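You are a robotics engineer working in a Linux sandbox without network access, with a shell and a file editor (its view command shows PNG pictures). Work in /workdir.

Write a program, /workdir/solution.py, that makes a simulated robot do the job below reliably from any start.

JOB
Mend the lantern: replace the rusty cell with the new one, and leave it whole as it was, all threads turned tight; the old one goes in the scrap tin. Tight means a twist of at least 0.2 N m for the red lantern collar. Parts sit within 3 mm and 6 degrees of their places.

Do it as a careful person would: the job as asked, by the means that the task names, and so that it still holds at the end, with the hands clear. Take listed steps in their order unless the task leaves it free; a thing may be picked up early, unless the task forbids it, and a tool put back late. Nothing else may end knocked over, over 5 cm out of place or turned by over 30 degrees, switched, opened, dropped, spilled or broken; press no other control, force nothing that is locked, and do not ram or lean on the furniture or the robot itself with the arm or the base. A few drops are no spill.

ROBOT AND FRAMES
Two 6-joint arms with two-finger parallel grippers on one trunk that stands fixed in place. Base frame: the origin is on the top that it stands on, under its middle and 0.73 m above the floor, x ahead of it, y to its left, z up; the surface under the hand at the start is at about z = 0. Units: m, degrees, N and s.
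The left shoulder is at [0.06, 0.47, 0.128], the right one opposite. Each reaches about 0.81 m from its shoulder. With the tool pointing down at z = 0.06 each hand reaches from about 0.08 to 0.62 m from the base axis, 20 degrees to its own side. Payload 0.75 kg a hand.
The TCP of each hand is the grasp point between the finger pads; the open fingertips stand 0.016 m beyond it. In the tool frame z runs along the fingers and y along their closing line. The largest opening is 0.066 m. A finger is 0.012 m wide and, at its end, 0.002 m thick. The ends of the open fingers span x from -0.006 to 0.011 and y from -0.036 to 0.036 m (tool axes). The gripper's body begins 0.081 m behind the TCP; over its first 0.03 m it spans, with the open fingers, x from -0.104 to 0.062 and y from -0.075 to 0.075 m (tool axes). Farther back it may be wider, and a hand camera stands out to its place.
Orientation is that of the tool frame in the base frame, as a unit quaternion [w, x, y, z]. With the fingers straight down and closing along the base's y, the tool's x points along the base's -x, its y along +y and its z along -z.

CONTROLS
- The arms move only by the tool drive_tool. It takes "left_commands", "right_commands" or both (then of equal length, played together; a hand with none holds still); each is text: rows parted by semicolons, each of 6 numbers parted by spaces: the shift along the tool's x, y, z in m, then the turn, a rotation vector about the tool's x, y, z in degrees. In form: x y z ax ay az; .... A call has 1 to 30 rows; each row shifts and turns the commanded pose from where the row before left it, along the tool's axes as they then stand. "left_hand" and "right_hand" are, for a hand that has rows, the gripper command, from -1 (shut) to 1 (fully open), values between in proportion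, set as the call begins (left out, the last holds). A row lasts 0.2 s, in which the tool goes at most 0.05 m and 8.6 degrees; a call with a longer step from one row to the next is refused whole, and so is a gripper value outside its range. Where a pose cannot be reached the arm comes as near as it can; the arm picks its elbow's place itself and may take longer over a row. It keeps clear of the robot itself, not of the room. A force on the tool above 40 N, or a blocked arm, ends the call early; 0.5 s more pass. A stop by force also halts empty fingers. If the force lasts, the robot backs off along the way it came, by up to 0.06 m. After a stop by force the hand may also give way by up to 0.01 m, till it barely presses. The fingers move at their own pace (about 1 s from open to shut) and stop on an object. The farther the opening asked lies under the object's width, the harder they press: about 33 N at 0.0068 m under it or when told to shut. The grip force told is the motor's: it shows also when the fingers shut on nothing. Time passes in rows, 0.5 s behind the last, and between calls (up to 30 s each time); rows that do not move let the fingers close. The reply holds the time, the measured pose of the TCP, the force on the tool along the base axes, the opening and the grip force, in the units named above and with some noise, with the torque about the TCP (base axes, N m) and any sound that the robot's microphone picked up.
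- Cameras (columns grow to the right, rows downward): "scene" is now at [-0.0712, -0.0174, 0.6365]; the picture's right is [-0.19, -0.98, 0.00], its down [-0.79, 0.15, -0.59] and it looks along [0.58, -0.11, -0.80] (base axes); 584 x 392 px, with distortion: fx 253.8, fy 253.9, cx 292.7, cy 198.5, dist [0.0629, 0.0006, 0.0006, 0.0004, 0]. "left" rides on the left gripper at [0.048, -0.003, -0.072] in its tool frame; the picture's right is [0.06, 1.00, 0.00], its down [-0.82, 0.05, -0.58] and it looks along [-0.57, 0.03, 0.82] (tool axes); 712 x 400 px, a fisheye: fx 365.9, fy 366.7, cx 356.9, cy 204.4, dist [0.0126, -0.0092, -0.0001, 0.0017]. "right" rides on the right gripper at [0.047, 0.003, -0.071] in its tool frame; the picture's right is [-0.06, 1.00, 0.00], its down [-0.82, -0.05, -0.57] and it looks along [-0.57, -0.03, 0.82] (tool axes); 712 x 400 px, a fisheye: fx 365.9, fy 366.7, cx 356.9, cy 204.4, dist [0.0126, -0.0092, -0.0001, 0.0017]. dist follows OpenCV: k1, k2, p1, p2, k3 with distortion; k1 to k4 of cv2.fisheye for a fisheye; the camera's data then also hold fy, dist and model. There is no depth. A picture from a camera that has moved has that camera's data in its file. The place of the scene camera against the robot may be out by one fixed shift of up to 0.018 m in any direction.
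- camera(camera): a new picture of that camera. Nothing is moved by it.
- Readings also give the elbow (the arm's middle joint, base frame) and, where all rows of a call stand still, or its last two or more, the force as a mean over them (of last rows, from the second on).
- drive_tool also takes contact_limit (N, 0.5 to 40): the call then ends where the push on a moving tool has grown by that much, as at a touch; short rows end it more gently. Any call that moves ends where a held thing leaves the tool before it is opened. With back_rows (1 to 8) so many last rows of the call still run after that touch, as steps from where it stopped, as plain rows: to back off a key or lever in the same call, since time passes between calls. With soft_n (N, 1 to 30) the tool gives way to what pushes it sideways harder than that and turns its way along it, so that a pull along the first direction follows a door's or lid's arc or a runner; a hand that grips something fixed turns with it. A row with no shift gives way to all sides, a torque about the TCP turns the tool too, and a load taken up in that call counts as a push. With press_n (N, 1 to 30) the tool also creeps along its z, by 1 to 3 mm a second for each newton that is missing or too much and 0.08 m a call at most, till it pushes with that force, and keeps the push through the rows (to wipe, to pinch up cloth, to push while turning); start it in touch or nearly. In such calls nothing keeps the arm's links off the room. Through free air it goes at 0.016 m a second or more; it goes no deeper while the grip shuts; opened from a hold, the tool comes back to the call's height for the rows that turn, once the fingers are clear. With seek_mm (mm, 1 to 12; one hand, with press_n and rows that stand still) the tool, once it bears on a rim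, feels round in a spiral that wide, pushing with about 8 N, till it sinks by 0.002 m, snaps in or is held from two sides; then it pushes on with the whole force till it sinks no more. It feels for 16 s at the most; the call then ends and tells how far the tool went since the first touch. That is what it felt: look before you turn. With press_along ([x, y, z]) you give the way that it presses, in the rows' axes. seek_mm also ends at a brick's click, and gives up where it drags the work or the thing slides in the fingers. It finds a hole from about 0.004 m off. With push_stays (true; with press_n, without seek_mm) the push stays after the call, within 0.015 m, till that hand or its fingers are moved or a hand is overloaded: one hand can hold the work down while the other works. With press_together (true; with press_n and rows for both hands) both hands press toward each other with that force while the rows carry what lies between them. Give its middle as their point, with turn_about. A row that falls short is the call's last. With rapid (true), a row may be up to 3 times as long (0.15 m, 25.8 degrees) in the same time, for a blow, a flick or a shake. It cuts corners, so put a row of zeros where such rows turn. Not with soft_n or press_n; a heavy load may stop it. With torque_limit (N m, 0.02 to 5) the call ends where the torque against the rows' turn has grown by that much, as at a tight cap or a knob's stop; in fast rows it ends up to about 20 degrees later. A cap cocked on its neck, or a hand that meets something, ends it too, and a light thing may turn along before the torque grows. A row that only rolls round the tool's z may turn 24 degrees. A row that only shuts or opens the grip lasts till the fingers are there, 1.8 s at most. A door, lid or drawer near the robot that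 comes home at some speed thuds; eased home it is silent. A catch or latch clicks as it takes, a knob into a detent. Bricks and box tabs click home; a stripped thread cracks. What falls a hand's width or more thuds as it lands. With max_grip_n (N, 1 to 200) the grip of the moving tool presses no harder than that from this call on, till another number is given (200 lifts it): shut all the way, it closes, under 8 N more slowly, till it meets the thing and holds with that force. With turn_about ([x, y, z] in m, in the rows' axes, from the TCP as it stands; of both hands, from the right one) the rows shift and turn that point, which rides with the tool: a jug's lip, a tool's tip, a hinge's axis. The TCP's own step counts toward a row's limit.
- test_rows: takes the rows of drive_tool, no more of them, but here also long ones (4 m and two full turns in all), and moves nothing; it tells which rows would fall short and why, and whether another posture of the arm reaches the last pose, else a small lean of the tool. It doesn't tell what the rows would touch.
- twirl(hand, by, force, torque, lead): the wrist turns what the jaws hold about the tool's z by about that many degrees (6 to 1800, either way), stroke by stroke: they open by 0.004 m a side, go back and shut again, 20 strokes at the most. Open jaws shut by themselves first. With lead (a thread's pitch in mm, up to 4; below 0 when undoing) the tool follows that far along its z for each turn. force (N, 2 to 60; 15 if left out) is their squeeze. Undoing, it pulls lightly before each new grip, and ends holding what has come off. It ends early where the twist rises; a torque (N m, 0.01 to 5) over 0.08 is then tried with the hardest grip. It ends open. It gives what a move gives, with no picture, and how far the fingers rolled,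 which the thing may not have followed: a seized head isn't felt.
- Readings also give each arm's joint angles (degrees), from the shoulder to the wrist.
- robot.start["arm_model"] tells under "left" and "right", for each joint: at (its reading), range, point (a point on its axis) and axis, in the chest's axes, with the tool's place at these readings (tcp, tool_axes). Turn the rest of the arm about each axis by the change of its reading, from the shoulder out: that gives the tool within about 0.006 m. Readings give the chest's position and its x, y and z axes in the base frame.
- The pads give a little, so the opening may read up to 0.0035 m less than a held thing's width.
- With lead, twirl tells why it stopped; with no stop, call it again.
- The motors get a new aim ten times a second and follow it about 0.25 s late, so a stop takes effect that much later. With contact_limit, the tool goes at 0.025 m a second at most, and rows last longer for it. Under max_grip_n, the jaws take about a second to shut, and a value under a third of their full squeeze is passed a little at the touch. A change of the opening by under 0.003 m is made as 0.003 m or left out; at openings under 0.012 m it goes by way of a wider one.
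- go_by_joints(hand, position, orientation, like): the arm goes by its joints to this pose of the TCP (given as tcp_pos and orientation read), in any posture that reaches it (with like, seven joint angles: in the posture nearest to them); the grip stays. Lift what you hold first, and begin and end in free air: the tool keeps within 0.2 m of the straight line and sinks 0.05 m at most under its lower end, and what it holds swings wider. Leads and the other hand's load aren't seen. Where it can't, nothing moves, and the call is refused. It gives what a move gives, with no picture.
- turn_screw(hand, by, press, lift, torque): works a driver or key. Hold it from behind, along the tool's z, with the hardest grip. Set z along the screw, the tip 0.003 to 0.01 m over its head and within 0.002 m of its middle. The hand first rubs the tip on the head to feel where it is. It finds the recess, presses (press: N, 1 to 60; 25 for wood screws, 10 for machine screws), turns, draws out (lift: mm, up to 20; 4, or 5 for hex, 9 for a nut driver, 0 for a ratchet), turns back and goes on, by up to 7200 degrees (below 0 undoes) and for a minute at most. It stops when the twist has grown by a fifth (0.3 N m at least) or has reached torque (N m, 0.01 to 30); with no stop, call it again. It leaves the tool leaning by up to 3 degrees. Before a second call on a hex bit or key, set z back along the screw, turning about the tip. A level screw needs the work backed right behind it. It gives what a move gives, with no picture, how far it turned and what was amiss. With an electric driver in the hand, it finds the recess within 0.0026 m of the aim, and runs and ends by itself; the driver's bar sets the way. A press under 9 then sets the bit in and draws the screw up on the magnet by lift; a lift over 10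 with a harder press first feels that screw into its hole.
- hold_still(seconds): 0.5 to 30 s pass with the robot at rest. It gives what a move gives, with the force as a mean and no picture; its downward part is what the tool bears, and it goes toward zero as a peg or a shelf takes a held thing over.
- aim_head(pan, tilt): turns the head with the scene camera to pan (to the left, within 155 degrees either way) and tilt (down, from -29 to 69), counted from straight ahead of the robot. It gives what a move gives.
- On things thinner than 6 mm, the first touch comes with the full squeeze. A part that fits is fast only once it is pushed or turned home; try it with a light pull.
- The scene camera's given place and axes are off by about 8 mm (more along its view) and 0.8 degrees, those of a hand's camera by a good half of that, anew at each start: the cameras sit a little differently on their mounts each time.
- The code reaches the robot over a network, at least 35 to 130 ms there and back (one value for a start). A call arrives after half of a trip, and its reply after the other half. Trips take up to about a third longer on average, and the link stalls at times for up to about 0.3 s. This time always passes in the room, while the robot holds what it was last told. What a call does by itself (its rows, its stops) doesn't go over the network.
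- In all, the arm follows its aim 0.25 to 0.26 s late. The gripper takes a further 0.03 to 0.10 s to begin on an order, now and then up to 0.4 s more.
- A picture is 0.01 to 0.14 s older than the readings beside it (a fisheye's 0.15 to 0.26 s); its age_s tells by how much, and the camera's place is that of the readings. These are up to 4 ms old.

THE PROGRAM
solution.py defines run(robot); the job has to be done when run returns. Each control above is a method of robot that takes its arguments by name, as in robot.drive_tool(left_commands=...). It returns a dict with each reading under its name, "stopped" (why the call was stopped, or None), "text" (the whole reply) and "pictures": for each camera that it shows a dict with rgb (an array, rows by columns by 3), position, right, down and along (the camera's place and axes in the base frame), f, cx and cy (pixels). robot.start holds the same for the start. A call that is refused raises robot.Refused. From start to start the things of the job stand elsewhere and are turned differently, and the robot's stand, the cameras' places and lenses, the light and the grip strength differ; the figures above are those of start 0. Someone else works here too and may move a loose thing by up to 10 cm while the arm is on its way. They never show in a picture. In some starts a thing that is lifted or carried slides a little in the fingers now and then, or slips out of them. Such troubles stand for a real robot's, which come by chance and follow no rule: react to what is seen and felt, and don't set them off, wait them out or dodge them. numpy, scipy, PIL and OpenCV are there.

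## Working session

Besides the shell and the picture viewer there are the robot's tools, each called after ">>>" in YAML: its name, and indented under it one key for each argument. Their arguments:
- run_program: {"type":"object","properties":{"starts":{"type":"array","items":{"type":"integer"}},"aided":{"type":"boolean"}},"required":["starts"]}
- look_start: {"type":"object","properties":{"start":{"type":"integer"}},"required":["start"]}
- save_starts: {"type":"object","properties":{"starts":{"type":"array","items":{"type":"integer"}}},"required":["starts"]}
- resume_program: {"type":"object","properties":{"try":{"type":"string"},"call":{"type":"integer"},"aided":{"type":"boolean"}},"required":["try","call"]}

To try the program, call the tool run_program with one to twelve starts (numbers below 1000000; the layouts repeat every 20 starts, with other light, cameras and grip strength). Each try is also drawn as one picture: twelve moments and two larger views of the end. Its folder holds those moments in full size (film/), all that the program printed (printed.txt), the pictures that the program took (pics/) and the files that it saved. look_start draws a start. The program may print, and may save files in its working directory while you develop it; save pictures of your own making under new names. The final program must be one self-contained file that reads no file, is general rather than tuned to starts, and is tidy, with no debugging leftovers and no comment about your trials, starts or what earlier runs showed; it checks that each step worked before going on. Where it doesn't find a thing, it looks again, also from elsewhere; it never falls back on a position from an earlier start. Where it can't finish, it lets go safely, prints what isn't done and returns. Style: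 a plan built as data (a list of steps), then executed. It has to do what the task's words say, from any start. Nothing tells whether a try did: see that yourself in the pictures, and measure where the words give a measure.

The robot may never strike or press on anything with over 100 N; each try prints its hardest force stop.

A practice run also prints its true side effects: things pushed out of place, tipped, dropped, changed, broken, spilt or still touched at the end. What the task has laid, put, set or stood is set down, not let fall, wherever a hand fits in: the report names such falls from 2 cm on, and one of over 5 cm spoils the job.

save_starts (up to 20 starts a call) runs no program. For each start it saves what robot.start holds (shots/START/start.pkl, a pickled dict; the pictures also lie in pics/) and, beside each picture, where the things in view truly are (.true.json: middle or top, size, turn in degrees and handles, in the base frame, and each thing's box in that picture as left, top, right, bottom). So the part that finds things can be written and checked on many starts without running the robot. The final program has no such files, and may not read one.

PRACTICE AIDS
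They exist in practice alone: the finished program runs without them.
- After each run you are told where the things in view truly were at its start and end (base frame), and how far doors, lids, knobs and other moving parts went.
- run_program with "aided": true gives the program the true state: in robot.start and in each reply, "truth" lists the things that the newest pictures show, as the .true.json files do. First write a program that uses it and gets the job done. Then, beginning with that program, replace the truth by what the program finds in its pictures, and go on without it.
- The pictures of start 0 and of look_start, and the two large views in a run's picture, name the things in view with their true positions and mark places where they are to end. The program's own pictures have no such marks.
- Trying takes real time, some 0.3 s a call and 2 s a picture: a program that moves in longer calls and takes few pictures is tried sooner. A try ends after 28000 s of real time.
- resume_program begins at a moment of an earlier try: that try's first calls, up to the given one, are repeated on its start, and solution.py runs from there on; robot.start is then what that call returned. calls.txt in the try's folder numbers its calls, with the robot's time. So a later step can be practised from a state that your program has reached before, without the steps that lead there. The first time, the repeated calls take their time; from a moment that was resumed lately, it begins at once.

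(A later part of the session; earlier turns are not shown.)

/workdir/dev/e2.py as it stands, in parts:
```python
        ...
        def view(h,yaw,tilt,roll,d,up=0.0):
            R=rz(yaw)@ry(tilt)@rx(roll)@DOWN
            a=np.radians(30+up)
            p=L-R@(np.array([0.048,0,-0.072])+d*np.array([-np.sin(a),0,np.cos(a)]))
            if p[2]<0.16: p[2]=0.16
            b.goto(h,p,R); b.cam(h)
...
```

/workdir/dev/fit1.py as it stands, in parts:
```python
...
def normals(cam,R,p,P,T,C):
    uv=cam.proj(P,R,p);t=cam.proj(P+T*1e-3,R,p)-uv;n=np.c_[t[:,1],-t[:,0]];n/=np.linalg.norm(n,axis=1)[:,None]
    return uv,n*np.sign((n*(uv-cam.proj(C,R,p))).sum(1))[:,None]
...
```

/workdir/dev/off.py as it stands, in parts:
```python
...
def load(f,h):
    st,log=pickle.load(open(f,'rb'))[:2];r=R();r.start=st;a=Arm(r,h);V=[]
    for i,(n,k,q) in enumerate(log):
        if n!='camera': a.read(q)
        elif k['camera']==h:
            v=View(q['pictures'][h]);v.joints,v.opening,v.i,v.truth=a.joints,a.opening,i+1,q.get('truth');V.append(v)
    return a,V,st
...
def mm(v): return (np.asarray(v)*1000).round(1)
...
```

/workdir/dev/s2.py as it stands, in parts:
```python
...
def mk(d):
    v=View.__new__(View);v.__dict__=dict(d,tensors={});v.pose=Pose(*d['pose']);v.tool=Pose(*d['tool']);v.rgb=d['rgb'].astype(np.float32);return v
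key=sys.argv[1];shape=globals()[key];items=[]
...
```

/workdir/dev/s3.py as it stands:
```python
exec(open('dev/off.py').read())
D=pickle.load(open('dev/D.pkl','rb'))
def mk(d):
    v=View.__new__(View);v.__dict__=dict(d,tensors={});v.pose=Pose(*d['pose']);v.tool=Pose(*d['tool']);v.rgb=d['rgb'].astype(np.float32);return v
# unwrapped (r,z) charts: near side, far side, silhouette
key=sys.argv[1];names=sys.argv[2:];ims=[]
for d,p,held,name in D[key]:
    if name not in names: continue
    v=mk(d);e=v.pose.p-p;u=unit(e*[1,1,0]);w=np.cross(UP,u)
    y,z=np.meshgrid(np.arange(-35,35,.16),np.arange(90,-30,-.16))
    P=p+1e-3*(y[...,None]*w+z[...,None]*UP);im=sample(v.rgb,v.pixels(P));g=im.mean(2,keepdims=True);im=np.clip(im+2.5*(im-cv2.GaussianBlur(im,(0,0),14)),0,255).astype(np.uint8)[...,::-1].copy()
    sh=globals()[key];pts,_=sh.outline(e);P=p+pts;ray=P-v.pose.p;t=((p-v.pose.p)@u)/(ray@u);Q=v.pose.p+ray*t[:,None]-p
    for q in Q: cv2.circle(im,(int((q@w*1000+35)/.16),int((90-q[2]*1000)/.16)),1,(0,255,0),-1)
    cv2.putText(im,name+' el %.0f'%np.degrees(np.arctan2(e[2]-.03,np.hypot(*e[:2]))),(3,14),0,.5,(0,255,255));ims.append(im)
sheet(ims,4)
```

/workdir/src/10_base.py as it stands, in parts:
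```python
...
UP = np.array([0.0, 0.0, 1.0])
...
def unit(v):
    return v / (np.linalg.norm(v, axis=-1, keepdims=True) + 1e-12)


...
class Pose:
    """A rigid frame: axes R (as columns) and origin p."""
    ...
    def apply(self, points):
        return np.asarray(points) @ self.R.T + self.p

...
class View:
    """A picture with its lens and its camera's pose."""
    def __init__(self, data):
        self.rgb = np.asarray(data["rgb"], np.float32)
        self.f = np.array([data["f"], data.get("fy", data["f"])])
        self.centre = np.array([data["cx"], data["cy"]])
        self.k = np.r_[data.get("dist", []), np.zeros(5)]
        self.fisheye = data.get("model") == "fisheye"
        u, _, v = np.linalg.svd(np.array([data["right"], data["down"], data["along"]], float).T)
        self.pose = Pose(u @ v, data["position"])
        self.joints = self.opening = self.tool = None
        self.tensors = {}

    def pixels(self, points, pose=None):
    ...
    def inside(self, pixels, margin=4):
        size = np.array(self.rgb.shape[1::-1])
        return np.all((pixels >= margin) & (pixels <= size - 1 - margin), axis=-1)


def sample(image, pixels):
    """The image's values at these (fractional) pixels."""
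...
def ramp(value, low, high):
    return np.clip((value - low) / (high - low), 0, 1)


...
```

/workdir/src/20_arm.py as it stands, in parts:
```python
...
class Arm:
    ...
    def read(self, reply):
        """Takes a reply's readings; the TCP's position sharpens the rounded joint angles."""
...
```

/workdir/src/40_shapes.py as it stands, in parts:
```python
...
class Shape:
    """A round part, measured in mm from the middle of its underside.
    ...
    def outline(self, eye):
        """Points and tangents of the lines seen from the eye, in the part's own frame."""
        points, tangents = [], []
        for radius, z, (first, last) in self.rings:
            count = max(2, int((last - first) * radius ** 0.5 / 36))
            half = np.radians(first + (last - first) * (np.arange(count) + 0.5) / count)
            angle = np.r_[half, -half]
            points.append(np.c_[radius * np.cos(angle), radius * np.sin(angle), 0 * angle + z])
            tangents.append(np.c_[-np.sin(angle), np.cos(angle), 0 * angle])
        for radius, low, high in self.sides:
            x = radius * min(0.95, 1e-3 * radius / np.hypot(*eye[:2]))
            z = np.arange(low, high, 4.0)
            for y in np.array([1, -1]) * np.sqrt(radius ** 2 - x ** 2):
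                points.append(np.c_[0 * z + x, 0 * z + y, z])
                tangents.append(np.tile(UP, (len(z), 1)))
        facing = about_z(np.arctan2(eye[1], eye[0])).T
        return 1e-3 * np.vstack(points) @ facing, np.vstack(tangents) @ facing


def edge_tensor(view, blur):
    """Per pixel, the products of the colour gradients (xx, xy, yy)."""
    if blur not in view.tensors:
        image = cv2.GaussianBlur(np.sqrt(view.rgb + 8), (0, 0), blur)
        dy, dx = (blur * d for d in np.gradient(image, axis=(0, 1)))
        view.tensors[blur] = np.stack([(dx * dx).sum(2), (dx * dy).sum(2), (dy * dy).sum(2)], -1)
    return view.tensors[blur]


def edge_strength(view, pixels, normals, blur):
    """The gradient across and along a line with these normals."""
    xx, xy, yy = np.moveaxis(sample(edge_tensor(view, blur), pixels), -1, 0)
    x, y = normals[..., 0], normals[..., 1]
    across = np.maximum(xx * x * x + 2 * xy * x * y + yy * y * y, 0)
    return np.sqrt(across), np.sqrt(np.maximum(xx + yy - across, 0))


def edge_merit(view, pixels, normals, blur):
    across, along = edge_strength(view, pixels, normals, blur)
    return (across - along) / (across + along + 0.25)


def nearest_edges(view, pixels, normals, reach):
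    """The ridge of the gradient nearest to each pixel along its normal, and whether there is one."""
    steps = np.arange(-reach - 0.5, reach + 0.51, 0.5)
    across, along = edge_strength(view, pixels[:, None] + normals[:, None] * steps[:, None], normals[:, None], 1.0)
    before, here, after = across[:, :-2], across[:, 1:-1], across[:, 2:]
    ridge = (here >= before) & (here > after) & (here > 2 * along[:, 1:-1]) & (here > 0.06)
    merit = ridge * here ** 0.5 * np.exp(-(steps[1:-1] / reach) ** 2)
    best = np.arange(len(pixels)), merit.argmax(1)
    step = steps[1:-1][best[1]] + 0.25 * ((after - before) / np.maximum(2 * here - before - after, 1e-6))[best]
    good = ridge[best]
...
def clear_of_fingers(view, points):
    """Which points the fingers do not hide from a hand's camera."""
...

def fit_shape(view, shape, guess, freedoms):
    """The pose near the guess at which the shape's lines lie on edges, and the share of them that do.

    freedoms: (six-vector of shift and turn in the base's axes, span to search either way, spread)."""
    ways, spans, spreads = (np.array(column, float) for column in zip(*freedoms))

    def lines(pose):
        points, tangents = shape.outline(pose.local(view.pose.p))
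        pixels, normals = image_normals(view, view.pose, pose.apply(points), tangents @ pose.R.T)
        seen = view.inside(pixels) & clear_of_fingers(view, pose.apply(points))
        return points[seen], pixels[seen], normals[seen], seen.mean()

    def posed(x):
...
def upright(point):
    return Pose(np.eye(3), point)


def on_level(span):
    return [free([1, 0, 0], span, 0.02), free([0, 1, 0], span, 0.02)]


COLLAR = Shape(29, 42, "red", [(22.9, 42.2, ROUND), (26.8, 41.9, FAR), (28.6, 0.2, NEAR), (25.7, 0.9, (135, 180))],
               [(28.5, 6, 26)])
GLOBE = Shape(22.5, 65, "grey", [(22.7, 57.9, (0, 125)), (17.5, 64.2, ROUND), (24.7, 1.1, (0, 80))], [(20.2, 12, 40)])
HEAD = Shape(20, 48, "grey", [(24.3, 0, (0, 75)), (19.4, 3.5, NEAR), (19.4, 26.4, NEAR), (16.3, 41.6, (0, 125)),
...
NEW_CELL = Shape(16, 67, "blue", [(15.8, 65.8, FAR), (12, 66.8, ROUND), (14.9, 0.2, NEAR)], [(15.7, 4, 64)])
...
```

```bash
cd /workdir; python - <<'E'
s=open('src/10_base.py').read()
s=s.replace("        self.tensors = {}\n","        self.tensors, self.colours = {}, {}\n")
open('src/10_base.py','w').write(s)
s=open('src/40_shapes.py').read()
s=s.replace('''        return 1e-3 * np.vstack(points) @ facing, np.vstack(tangents) @ facing
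''','''        return 1e-3 * np.vstack(points) @ facing, np.vstack(tangents) @ facing

    def cover(self):
        """Points within the silhouette and just outside it, for an eye that lies towards +x and above."""
        r, h = self.radius, self.height
        inner = [(r * np.cos(a), r * np.sin(a), h * z) for a in (-0.8, 0, 0.8) for z in (0.1, 0.35, 0.6, 0.85)]
        inner += [(0.85 * r * np.cos(a), 0.85 * r * np.sin(a), h) for a in np.radians(np.arange(0, 360, 60))]
        r = 1.2 * r + 0.004
        outer = [(0, side * r, h * z) for side in (1, -1) for z in (0.1, 0.5, 0.9)]
        outer += [(way * r * np.cos(a), r * np.sin(a), h * (way < 0)) for way in (1, -1) for a in (-0.7, 0, 0.7)]
        return np.array(inner), np.array(outer)


class Tin(Shape):
    """An open box with rounded corners."""

    def __init__(self, length, width, height, corner):
        super().__init__((length + width) / 4, height, "grey", [], [])
        angle = np.radians(np.arange(0, 360, 4.0))
        ways = np.c_[np.cos(angle), np.sin(angle)]
        core, low, high = np.array([length, width]) / 2 - corner, 0 * angle, 0 * angle + length
        for _ in range(20):
            middle = (low + high) / 2
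            beyond = np.maximum(np.abs(ways) * middle[:, None] - core, 0)
            outside = np.linalg.norm(beyond, axis=1) > corner
            low, high = np.where(outside, low, middle), np.where(outside, middle, high)
        self.rim = 1e-3 * np.c_[ways * low[:, None], 0 * angle + height]
        self.normals = np.c_[unit(beyond) * np.sign(ways), 0 * angle]

    def outline(self, eye):
        facing = (self.normals * unit(eye - self.rim)).sum(1) > 0.15
        tangents = np.cross(UP, self.normals)
        return np.vstack([self.rim[~facing], self.rim[facing] * [1, 1, 0]]), np.vstack([tangents[~facing], tangents[facing]])
''')
s=s.replace("def fit_shape(view, shape, guess, freedoms):","def fit_shape(view, shape, guess, freedoms, above=-1.0):")
s=s.replace('''span to search either way, spread)."""''','''span to search either way, spread).
    above: the part is hidden below this height of its own."""''')
s=s.replace('''        seen = view.inside(pixels) & clear_of_fingers(view, pose.apply(points))
        return points[seen], pixels[seen], normals[seen], seen.mean()''','''        bare = points[:, 2] > above
        seen = bare & view.inside(pixels) & clear_of_fingers(view, pose.apply(points))
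        return points[seen], pixels[seen], normals[seen], seen.sum() / bare.sum()''')
s=s.replace('''

COLLAR = ''','''

def colour_map(view, colour):
    """How well each pixel has this colour, judged against the wood of the bench."""
    if not view.colours:
        logs = np.log(cv2.GaussianBlur(view.rgb, (0, 0), 0.7) + 10)
        tint = np.dstack([logs[..., 0] - logs[..., 1], logs[..., 2] - logs[..., 1], logs.mean(2)])
        woody = tint[(np.abs(tint[..., :2] - WOOD_TINT[:2]).max(-1) < 0.12) & (tint[..., 2] > 4.2)]
        wood = np.median(woody, axis=0) if len(woody) > 2000 else WOOD_TINT
        r, b, light = np.moveaxis(tint - wood, -1, 0).astype(np.float32)
        view.colours = {"red": ramp(r, 0.4, 0.6) * ramp(b, -0.15, -0.05),
                        "blue": ramp(b - r, 0.5, 0.75),
                        "rust": ramp(r, 0.15, 0.25) * ramp(r, 0.65, 0.5) * ramp(b, 0.0, -0.08),
                        "grey": ramp(b - r, 0.04, 0.14) * ramp(b - r, 0.6, 0.45) * ramp(light, -1.1, -0.8),
                        "wood": ramp(np.hypot(r, b), 0.14, 0.08) * ramp(light, -1.0, -0.7)}
    return view.colours[colour]


def bench_grid(middle, span, step):
    side = np.arange(-span, span + 1e-6, step)
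    return np.stack(np.meshgrid(side, side, [0.0]), -1).reshape(-1, 3) + middle


def colour_match(view, shape, places):
    """How well a patch of the shape's colour and size stands out at each of these places."""
    ahead = unit((view.pose.p - places) * [1, 1, 0])[:, None]
    shares = []
    for offsets in shape.cover():
        points = places[:, None] + ahead * offsets[:, :1] + np.cross(UP, ahead) * offsets[:, 1:2] + UP * offsets[:, 2:]
        pixels = view.pixels(points)
        seen = view.inside(pixels, 1) & clear_of_fingers(view, points)
        shares.append((sample(colour_map(view, shape.colour), pixels) * seen).sum(1)
                      / np.maximum(seen.sum(1), 0.7 * len(offsets)))
    return shares[0] - 0.7 * shares[1]


def spot_colour(view, shape, places, count=3):
    """The best few of the places for this shape, each with its colour match."""
    match, best = colour_match(view, shape, places), []
    while len(best) < count and len(match) and match.max() > 0.3:
        best.append((places[match.argmax()], float(match.max())))
        match = match * (np.linalg.norm(places - best[-1][0], axis=1) > 1.2 * shape.radius)
    return best


WOOD_TINT = np.array([0.13, -0.25, 4.9])
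TIN = Tin(110, 85, 40, 12)
COLLAR = ''')
open('src/40_shapes.py','w').write(s)
E
cat > dev/f1.py <<'E'
exec(open('dev/off.py').read())
import json
FOOT=Shape(46,36,'red',[],[])
for s in range(20):
    st=pickle.load(open(f'shots/{s}/start.pkl','rb'));v=View(st['pictures']['scene'])
    T={t['name']:t for c in ('scene','left','right') for t in json.load(open(f'shots/{s}/pics/000_{c}.true.json'))['things'] if 'centre' in t}
    P=bench_grid([.3,0,0],.32,.006);P=P[(P[:,0]>.1)&(P[:,0]<.48)];out=[];t=time.time()
    for n,sh in (('red lantern foot',FOOT),('cell',NEW_CELL),('scrap tin',TIN)):
        c=spot_colour(v,sh,P,2);out.append(n[:4]+' '+' '.join('%.2f %s'%(m,mm(p-T[n]['centre'])[:2].round() if n in T else p) for p,m in c))
    print(s,' | '.join(out),'%.1f'%(time.time()-t))
D=pickle.load(open('dev/D.pkl','rb'))
def mk(d):
    v=View.__new__(View);v.__dict__=dict(d,tensors={},colours={});v.pose=Pose(*d['pose']);v.tool=Pose(*d['tool']);v.rgb=d['rgb'].astype(np.float32);return v
for key in ('COLLAR','GLOBE','HEAD','NEW_CELL'):
    sh=globals()[key]
    for d,p,held,name in D[key][:40]:
        if held or p[2]>0: continue
        v=mk(d);out=[]
        for q,m in spot_colour(v,sh,bench_grid(p+.001*np.array([1,-1.5,0]),.14,.004)):
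            pose,sc=fit_shape(v,sh,upright(q),on_level(.008));out.append('%.2f/%.2f %s %s'%(m,sc,mm(q-p)[:2].round(),mm(pose.p-p)[:2]))
        print(key,name,' | '.join(out))
E
sed -i 's/tensors={})/tensors={},colours={})/' dev/s2.py dev/s3.py; python dev/f1.py
```

```text
0 red  0.89 [17. 24.] 0.50 [11. 84.] | cell 0.72 [ 9. 20.] 0.48 [-15.  14.] | scra 0.81 [9. 8.] 0.55 [69. 26.] 0.1
1 red  0.94 [29.  2.] 0.47 [83. 14.] | cell 0.62 [20.  2.] 0.42 [-4.  2.] | scra 0.73 [45. -9.] 0.47 [129. 159.] 0.1
2 red  0.85 [7. 0.] 0.48 [-5. 60.] | cell 0.77 [-3. -3.] 0.38 [-27.  -9.] | scra 0.85 [8. 3.] 0.55 [ 68. 315.] 0.1
3 red  0.91 [17.  0.] 0.49 [17. 60.] | cell 0.73 [  1. -10.] | scra 0.86 [10.  3.] 0.63 [ 88. 183.] 0.1
4 red  0.94 [11. 14.] 0.43 [11. 74.] | cell 0.72 [-1. 15.] | scra 0.74 [13. 20.] 0.59 [ 43. 206.] 0.1
5 red  0.94 [11. -6.] 0.47 [17. 54.] | cell 0.77 [  1. -11.] 0.56 [-23. -11.] | scra 0.68 [ 0.286 -0.158  0.   ] 0.58 [0.436 0.166 0.   ] 0.1
6 red  0.90 [13.  2.] 0.47 [13. 62.] | cell 0.67 [10. -2.] 0.52 [-14.   4.] | scra 0.66 [46. -4.] 0.58 [316. 104.] 0.1
7 red  0.87 [13. -8.] 0.47 [67.  4.] | cell 0.66 [ 8. -7.] 0.42 [-16.  -7.] | scra 0.87 [28. -4.] 0.55 [106. 278.] 0.1
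8 red  0.88 [23. -6.] 0.43 [35. 48.] | cell 0.69 [10. -7.] 0.35 [-14.  -7.] | scra 0.68 [ 12. -25.] 0.60 [150. 263.] 0.1
9 red  0.91 [17. 12.] 0.45 [17. 72.] | cell 0.75 [9. 2.] 0.54 [-15.   2.] | scra 0.76 [39.  3.] 0.62 [171. 321.] 0.1
10 red  0.88 [31.  6.] 0.47 [31. 66.] | cell 0.76 [22. -8.] 0.52 [-2. -8.] | scra 0.88 [ 0.154 -0.008  0.   ] 0.65 [0.226 0.016 0.   ] 0.1
11 red  0.94 [ 17. -20.] 0.42 [71. -8.] | cell 0.62 [  5. -13.] | scra 0.71 [ 18. -24.] 0.61 [120. 234.] 0.1
12 red  0.92 [ 5. -2.] 0.44 [17. 52.] | cell 0.67 [2. 3.] 0.34 [-22.   9.] | scra 0.79 [20. 11.] 0.54 [116. 119.] 0.1
13 red  0.92 [23.  8.] 0.45 [23. 68.] | cell 0.63 [14.  7.] 0.51 [-10.   7.] | scra 0.86 [35.  7.] 0.60 [173. 307.] 0.1
14 red  0.94 [29.  2.] 0.47 [29. 62.] | cell 0.77 [20.  4.] 0.49 [ 2. -8.] | scra 0.85 [41.  3.] 0.55 [113. 201.] 0.1
15 red  0.88 [11. 18.] 0.49 [ 5. 78.] | cell 0.74 [ 0. 10.] | scra 0.77 [15.  5.] 0.55 [  3. 233.] 0.1
16 red  0.81 [29. 24.] 0.58 [83. 12.] | cell 0.74 [19.  9.] 0.38 [-5. 15.] | scra 0.89 [52.  9.] 0.48 [ 40. 225.] 0.1
17 red  0.94 [19. -4.] 0.58 [ 199. -244.] | cell 0.67 [11. -6.] | scra 0.72 [18. -3.] 0.65 [162.   9.] 0.1
18 red  0.92 [17. -8.] 0.44 [23. 52.] | cell 0.65 [13.  0.] | scra 0.78 [22.  5.] 0.55 [  4. 185.] 0.1
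19 red  0.93 [0.34  0.172 0.   ] 0.45 [0.34  0.232 0.   ] | cell 0.75 [0. 3.] | scra 0.86 [0.34  0.004 0.   ] 0.60 [ 0.4   -0.008  0.   ] 0.1
COLLAR 008/152 0.80/0.87 [ 1. -2.] [-0.8  0.2] | 0.47/0.24 [ 45. -42.] [ 39.2 -36.7] | 0.46/0.28 [-11. -42.] [ -7.9 -48.5]
COLLAR 008/156 0.96/0.94 [ 1. -2.] [-0.5 -0. ] | 0.79/0.20 [  -7. -122.] [  -9.2 -109. ] | 0.47/0.16 [ 41. -26.] [ 32.8 -30.7]
COLLAR 008/159 0.86/0.93 [ 1. -2.] [-0.8 -0.3] | 0.65/0.13 [ -15. -114.] [ -26.8 -124.2] | 0.62/0.21 [ -75. -138.] [ -80.9 -142.8]
COLLAR 008/162 0.94/0.81 [-3. -2.] [-0.6  0.2] | 0.68/0.20 [ -27. -122.] [ -30.3 -106.1] | 0.55/0.17 [ 21. -30.] [ 25.3 -40.3]
COLLAR 008/165 0.85/0.99 [ 1. -2.] [-1.1 -0.1] | 0.63/0.20 [ -51. -134.] [ -39.6 -123. ] | 0.56/0.25 [ -27. -102.] [ -33.5 -114.8]
COLLAR 008/171 0.63/0.00 [5. 2.] [5.  2.5] | 0.59/0.24 [ -23. -106.] [ -31.3 -118.8] | 0.56/0.12 [ -59. -138.] [ -49.7 -141.1]
COLLAR 008/204 0.79/0.09 [ 21. -10.] [ 28.2 -23.4] | 0.74/0.47 [ -43. -130.] [ -41.6 -114.6] | 0.69/0.00 [  -3. -118.] [  -3.  -117.5]
COLLAR 008/208 0.91/0.78 [-3. -2.] [-0.9  0.6] | 0.63/0.31 [ -55. -126.] [ -40.7 -118.5] | 0.60/0.19 [ -11. -118.] [ -20.8 -106.1]
COLLAR 008/211 0.83/0.76 [-3. -2.] [-1.1  0.2] | 0.54/0.00 [ -59. -138.] [ -59.  -137.5] | 0.51/0.22 [33.  2.] [41.4 -2.4]
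COLLAR 008/217 0.88/0.99 [ 1. -2.] [-1.  -0.4] | 0.60/0.25 [ -27. -106.] [ -37.4 -113. ] | 0.59/0.27 [ -51. -134.] [ -39.8 -123.4]
COLLAR 008/223 0.68/0.00 [9. 6.] [9.  6.5] | 0.61/0.13 [ -59. -138.] [ -47.1 -139.3] | 0.61/0.18 [ -23. -106.] [ -36.1 -120.1]
COLLAR 008/259 0.63/0.00 [ -55. -142.] [ -55.  -141.5] | 0.36/0.19 [ -91. -134.] [ -81.  -131.8] | 0.31/0.00 [  -7. -138.] [  -7.  -137.5]
COLLAR 008/272 0.85/0.97 [ 1. -2.] [-1.1 -0.2] | 0.63/0.20 [ 13. -94.] [  21.8 -102.5] | 0.59/0.24 [ -51. -138.] [ -38.4 -132.4]
COLLAR 008/278 0.64/0.28 [ -23. -106.] [ -37.  -117.6] | 0.62/0.00 [5. 2.] [5.  2.5] | 0.61/0.14 [ -59. -138.] [ -44.1 -133.7]
COLLAR 013/227 0.81/0.91 [ 1. -2.] [-1.4  0.6] | 0.48/0.28 [  9. -54.] [ -0.6 -49.2] | 0.44/0.00 [-39.  34.] [-39.   34.5]
COLLAR 013/231 0.88/0.93 [ 1. -2.] [-1.4  0.6] | 0.78/0.19 [ -19. -122.] [  -7.3 -109.4] | 0.50/0.14 [  17. -126.] [  30. -135.]
COLLAR 013/234 0.78/0.94 [ 1. -2.] [-1.7  0.3] | 0.65/0.22 [ -15. -114.] [ -30.  -121.9] | 0.61/0.18 [ -63. -118.] [ -56.8 -106.8]
COLLAR 013/237 0.70/0.90 [-3. -2.] [-1.1  0.6] | 0.63/0.23 [ -15. -114.] [ -18.9 -101.1] | 0.47/0.19 [ -3. -50.] [  6.3 -48.3]
COLLAR 013/240 0.84/0.99 [1. 2.] [-1.5  0.4] | 0.69/0.24 [ 21. -98.] [  11.4 -106.1] | 0.57/0.22 [ -23. -106.] [ -33.4 -116.6]
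COLLAR 013/246 0.78/0.15 [ -15. -118.] [ -24.6 -117.2] | 0.74/0.25 [ -51. -118.] [ -40.8 -119.4] | 0.51/0.16 [  21. -138.] [  14.  -147.9]
COLLAR 013/402 0.82/0.11 [ 25. -10.] [ 37.6 -22.8] | 0.73/0.00 [   1. -126.] [   1.  -125.5] | 0.62/0.47 [ -39. -122.] [ -39.3 -118.8]
COLLAR 013/406 0.87/0.77 [-3. -2.] [-1.4  1.1] | 0.62/0.31 [ -51. -130.] [ -38.3 -121.3] | 0.58/0.19 [ -11. -118.] [ -22.4 -119.3]
COLLAR 013/409 0.81/0.80 [-3.  2.] [-1.5  0.8] | 0.55/0.00 [ -55. -142.] [ -55.  -141.5] | 0.49/0.19 [33. -6.] [42.9 -0.9]
COLLAR 013/412 1.00/0.00 [ 1. -6.] [ 1.  -5.5] | 0.67/0.10 [  17. -130.] [  18.4 -145.4] | 0.61/0.18 [ -19. -118.] [ -31.4 -112.4]
COLLAR 013/415 0.86/1.00 [1. 2.] [-1.4  0.4] | 0.58/0.24 [ -51. -134.] [ -37.1 -126.9] | 0.56/0.13 [ -19. -114.] [ -31.2 -115. ]
COLLAR 013/421 0.74/0.16 [ -51. -118.] [ -55.  -107.8] | 0.72/0.26 [ -15. -118.] [ -23.5 -117.6] | 0.51/0.19 [ -87. -110.] [ -79.6 -102.2]
COLLAR 013/554 0.71/0.00 [ -35. -138.] [ -35.  -137.5] | 0.50/0.30 [ -71. -134.] [ -78.2 -121.8] | 0.31/0.19 [-83. -98.] [ -91.3 -100.9]
COLLAR 013/564 0.73/0.15 [ -23. -110.] [ -19.4 -105. ] | 0.49/0.26 [  21. -102.] [  20.3 -116.3] | 0.43/0.22 [ -59. -106.] [ -49.6 -106. ]
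COLLAR 013/567 0.87/0.99 [1. 2.] [-1.4  0.2] | 0.62/0.12 [ -51. -142.] [ -36.8 -144.9] | 0.58/0.23 [ -23. -114.] [ -28.6 -127.6]
COLLAR 013/573 0.72/0.20 [ -15. -118.] [ -25.8 -128.1] | 0.71/0.22 [ -51. -118.] [ -39.9 -128.6] | 0.51/0.16 [ -87. -110.] [ -76.3 -101.9]
GLOBE 008/204 0.58/0.65 [-3.  2.] [-0.8 -0.2] | 0.49/0.20 [ 17. -18.] [ 9.9 -9.5] | 0.38/0.10 [-11. -30.] [ -6.4 -38.7]
GLOBE 008/208 0.77/0.69 [-3.  2.] [-0.5 -0.6] | 0.61/0.16 [ 17. -22.] [ 22.9 -22.6] | 0.36/0.19 [ 133. -102.] [ 129.3 -115.4]
GLOBE 008/211 0.86/0.67 [-3. -2.] [-0.4 -0.4] | 0.58/0.19 [25.  2.] [26.7  3.2] | 0.44/0.18 [137.  38.] [128.4  34.7]
GLOBE 008/214 0.88/0.79 [-3.  2.] [-0.2 -0.8] | 0.58/0.18 [ 17. -18.] [ 1.1 -5. ] | 0.49/0.08 [137. -18.] [136.7  -5. ]
GLOBE 008/217 0.30/0.24 [141.  26.] [141.1  27.6] | 0.30/0.17 [ 137. -130.] [ 135.  -121.5]
GLOBE 008/220 0.95/0.79 [-3. -6.] [-0.9 -0. ] | 0.78/0.24 [  61. -142.] [  61.3 -145.5] | 0.57/0.23 [ 1. 22.] [10.  32.3]
GLOBE 008/223 0.80/0.71 [-3. -2.] [-0.6 -0. ] | 0.54/0.19 [25. 10.] [16.5  8. ] | 0.47/0.16 [141.  34.] [142.3  36.8]
GLOBE 008/259 0.55/0.22 [ -59. -130.] [ -55.9 -124.2] | 0.43/0.26 [ -83. -114.] [ -81.1 -112.3] | 0.30/0.00 [ -31. -134.] [ -31.  -133.5]
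GLOBE 008/263 0.96/0.79 [-3. -2.] [-0.5  0. ] | 0.61/0.20 [25.  6.] [35.5  8.8] | 0.61/0.31 [ -83. -110.] [ -93.3 -100. ]
GLOBE 008/269 0.48/0.29 [ -79. -118.] [ -72.6 -122.1] | 0.40/0.12 [ 101. -110.] [  92.2 -121.5] | 0.32/0.00 [ 141. -126.] [ 141.  -125.5]
GLOBE 008/272 0.46/0.00 [ -79. -106.] [ -79.  -105.5] | 0.40/0.00 [ -87. -138.] [ -87.  -137.5] | 0.32/0.23 [ -35. -102.] [-43.2 -99.3]
GLOBE 008/275 0.98/0.74 [-3. -6.] [-1.1 -0.4] | 0.56/0.25 [ 5. 26.] [14.7 41.2] | 0.31/0.19 [141. -50.] [137.7 -35.6]
GLOBE 008/278 0.83/0.69 [-7. -2.] [-0.7 -0.1] | 0.67/0.46 [ -79. -114.] [ -76.6 -103.4] | 0.56/0.17 [21.  2.] [13.4  9.8]
HEAD 008/259 0.63/0.56 [-3.  2.] [-1.2  0.4] | 0.61/0.28 [ 17. -14.] [ 7.3 -6.1] | 0.47/0.14 [ 45. -14.] [ 50.4 -20.2]
HEAD 008/263 0.82/0.24 [ 81. 114.] [ 78.1 114.4] | 0.79/0.68 [-3.  2.] [-0.9  0. ] | 0.70/0.18 [109. 118.] [ 98.2 116.7]
HEAD 008/266 0.90/0.26 [ 81. 106.] [ 76.2 105.6] | 0.83/0.65 [-7. -2.] [-0.8 -0.3] | 0.79/0.29 [101. 122.] [109.7 130.2]
HEAD 008/269 0.65/0.80 [-7.  2.] [-0.8  0.7] | 0.41/0.20 [ 25. -34.] [ 28.1 -33.9]
HEAD 008/272 0.44/0.00 [1. 2.] [1.  2.5] | 0.44/0.22 [ 13. -26.] [ 23.9 -26.9] | 0.40/0.20 [-11. -30.] [ -6.6 -42.4]
HEAD 008/275 0.89/0.16 [ 81. 114.] [ 86.1 129. ] | 0.66/0.19 [ 89. 138.] [ 86.2 129.8] | 0.43/0.30 [77. 90.] [70.6 84.6]
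HEAD 008/278 0.84/0.23 [ 89. 114.] [ 95.6 117. ] | 0.79/0.67 [1. 2.] [-0.1 -0.4] | 0.67/0.28 [ -7. -22.] [ -5.6 -19.9]
HEAD 013/554 0.76/0.51 [-3.  2.] [-1.6  0.9] | 0.57/0.14 [ 13. -18.] [ 11.1 -18.3] | 0.40/0.00 [ 73. 106.] [ 73.  106.5]
HEAD 013/558 0.90/0.26 [ 77. 110.] [ 75.1 111.3] | 0.73/0.23 [101. 118.] [ 96.2 118.4] | 0.68/0.67 [-7.  2.] [-1.2  0.6]
HEAD 013/561 0.86/0.20 [ 81. 110.] [ 93.4 116.6] | 0.84/0.57 [-7. -2.] [-1.2  0.4] | 0.74/0.18 [105. 122.] [107.7 125.2]
HEAD 013/564 0.79/0.50 [1. 6.] [-0.8  0.8] | 0.66/0.20 [ -3. -22.] [ -4.1 -18.7] | 0.33/0.18 [-23.  -6.] [-12.5  -7. ]
HEAD 013/567 0.40/0.00 [ 1. -6.] [ 1.  -5.5] | 0.31/0.21 [  5. -30.] [ 16.3 -29.4]
HEAD 013/570 0.87/0.26 [ 77. 114.] [ 79.3 116.2] | 0.65/0.15 [ 85. 138.] [ 83.2 130. ] | 0.38/0.28 [73. 90.] [68.8 84.8]
HEAD 013/573 0.65/0.55 [5. 2.] [-1.   0.2] | 0.49/0.22 [-27. -10.] [-32.1 -13.4] | 0.37/0.13 [  1. -26.] [ -4.5 -13.5]
NEW_CELL 008/7 0.88/0.90 [ 1. -2.] [0.8 0.3] | 0.40/0.25 [ 21. -18.] [ 18.1 -16.3] | 0.33/0.22 [-7. 18.] [-18.9  26.4]
NEW_CELL 008/31 0.46/0.53 [17. -6.] [ 4.4 -1. ]
NEW_CELL 008/34 0.46/0.00 [ 1. -2.] [ 1.  -1.5] | 0.35/0.27 [-11. -18.] [-21.4 -14.7]
NEW_CELL 008/152 
NEW_CELL 008/168 0.93/0.96 [ 1. -2.] [0.6 0.4] | 0.58/0.46 [ 13. -18.] [ 3.1 -2.7] | 0.35/0.44 [-7. 18.] [-2.2  5. ]
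NEW_CELL 008/220 0.89/0.92 [ 1. -2.] [0.8 0.5] | 0.55/0.41 [ 13. -18.] [ 3.  -2.2] | 0.35/0.44 [-7. 18.] [-2.  5.]
NEW_CELL 008/259 
NEW_CELL 008/275 0.95/0.93 [ 1. -2.] [0.4 0.3] | 0.53/0.45 [ 13. -18.] [ 2.7 -2.8] | 0.35/0.47 [-7. 18.] [-2.4  4.7]
NEW_CELL 013/7 0.83/0.92 [ 1. -2.] [0.6 0.5] | 0.40/0.27 [ 17. -22.] [ 15.3 -15.9]
NEW_CELL 013/31 0.43/0.32 [25.  2.] [13.7 -6.5]
NEW_CELL 013/34 0.45/0.00 [ 1. -2.] [ 1.  -1.5] | 0.32/0.00 [  1. -22.] [  1.  -21.5]
NEW_CELL 013/227 
NEW_CELL 013/243 0.87/0.93 [ 1. -2.] [0.9 0.4] | 0.53/0.45 [ 13. -18.] [ 3. -2.] | 0.35/0.17 [-19.  10.] [-17.   22.2]
NEW_CELL 013/246 0.59/0.36 [ -3. -30.] [ -4.7 -32. ] | 0.57/0.68 [ 1. -2.] [1.  0.5]
NEW_CELL 013/418 0.86/0.92 [ 1. -2.] [0.5 0.5] | 0.50/0.46 [ 13. -18.] [ 2.4 -1.8] | 0.34/0.27 [-7. 22.] [-10.1  27. ]
NEW_CELL 013/421 0.81/0.85 [ 1. -2.] [1.  0.6] | 0.50/0.36 [ -3. -30.] [ -0.1 -28.3] | 0.37/0.22 [13. 26.] [ 5.9 26.3]
NEW_CELL 013/554 
NEW_CELL 013/570 0.90/0.91 [ 1. -2.] [1.  0.3] | 0.53/0.44 [ 13. -18.] [ 3.3 -2.5] | 0.36/0.21 [-19.  10.] [-15.8  21.2]
NEW_CELL 013/573 0.82/0.88 [ 1. -2.] [1.2 0.8] | 0.49/0.33 [ -3. -30.] [ -4.7 -32.5] | 0.38/0.25 [ 5. 22.] [ 5.7 27.2]
```

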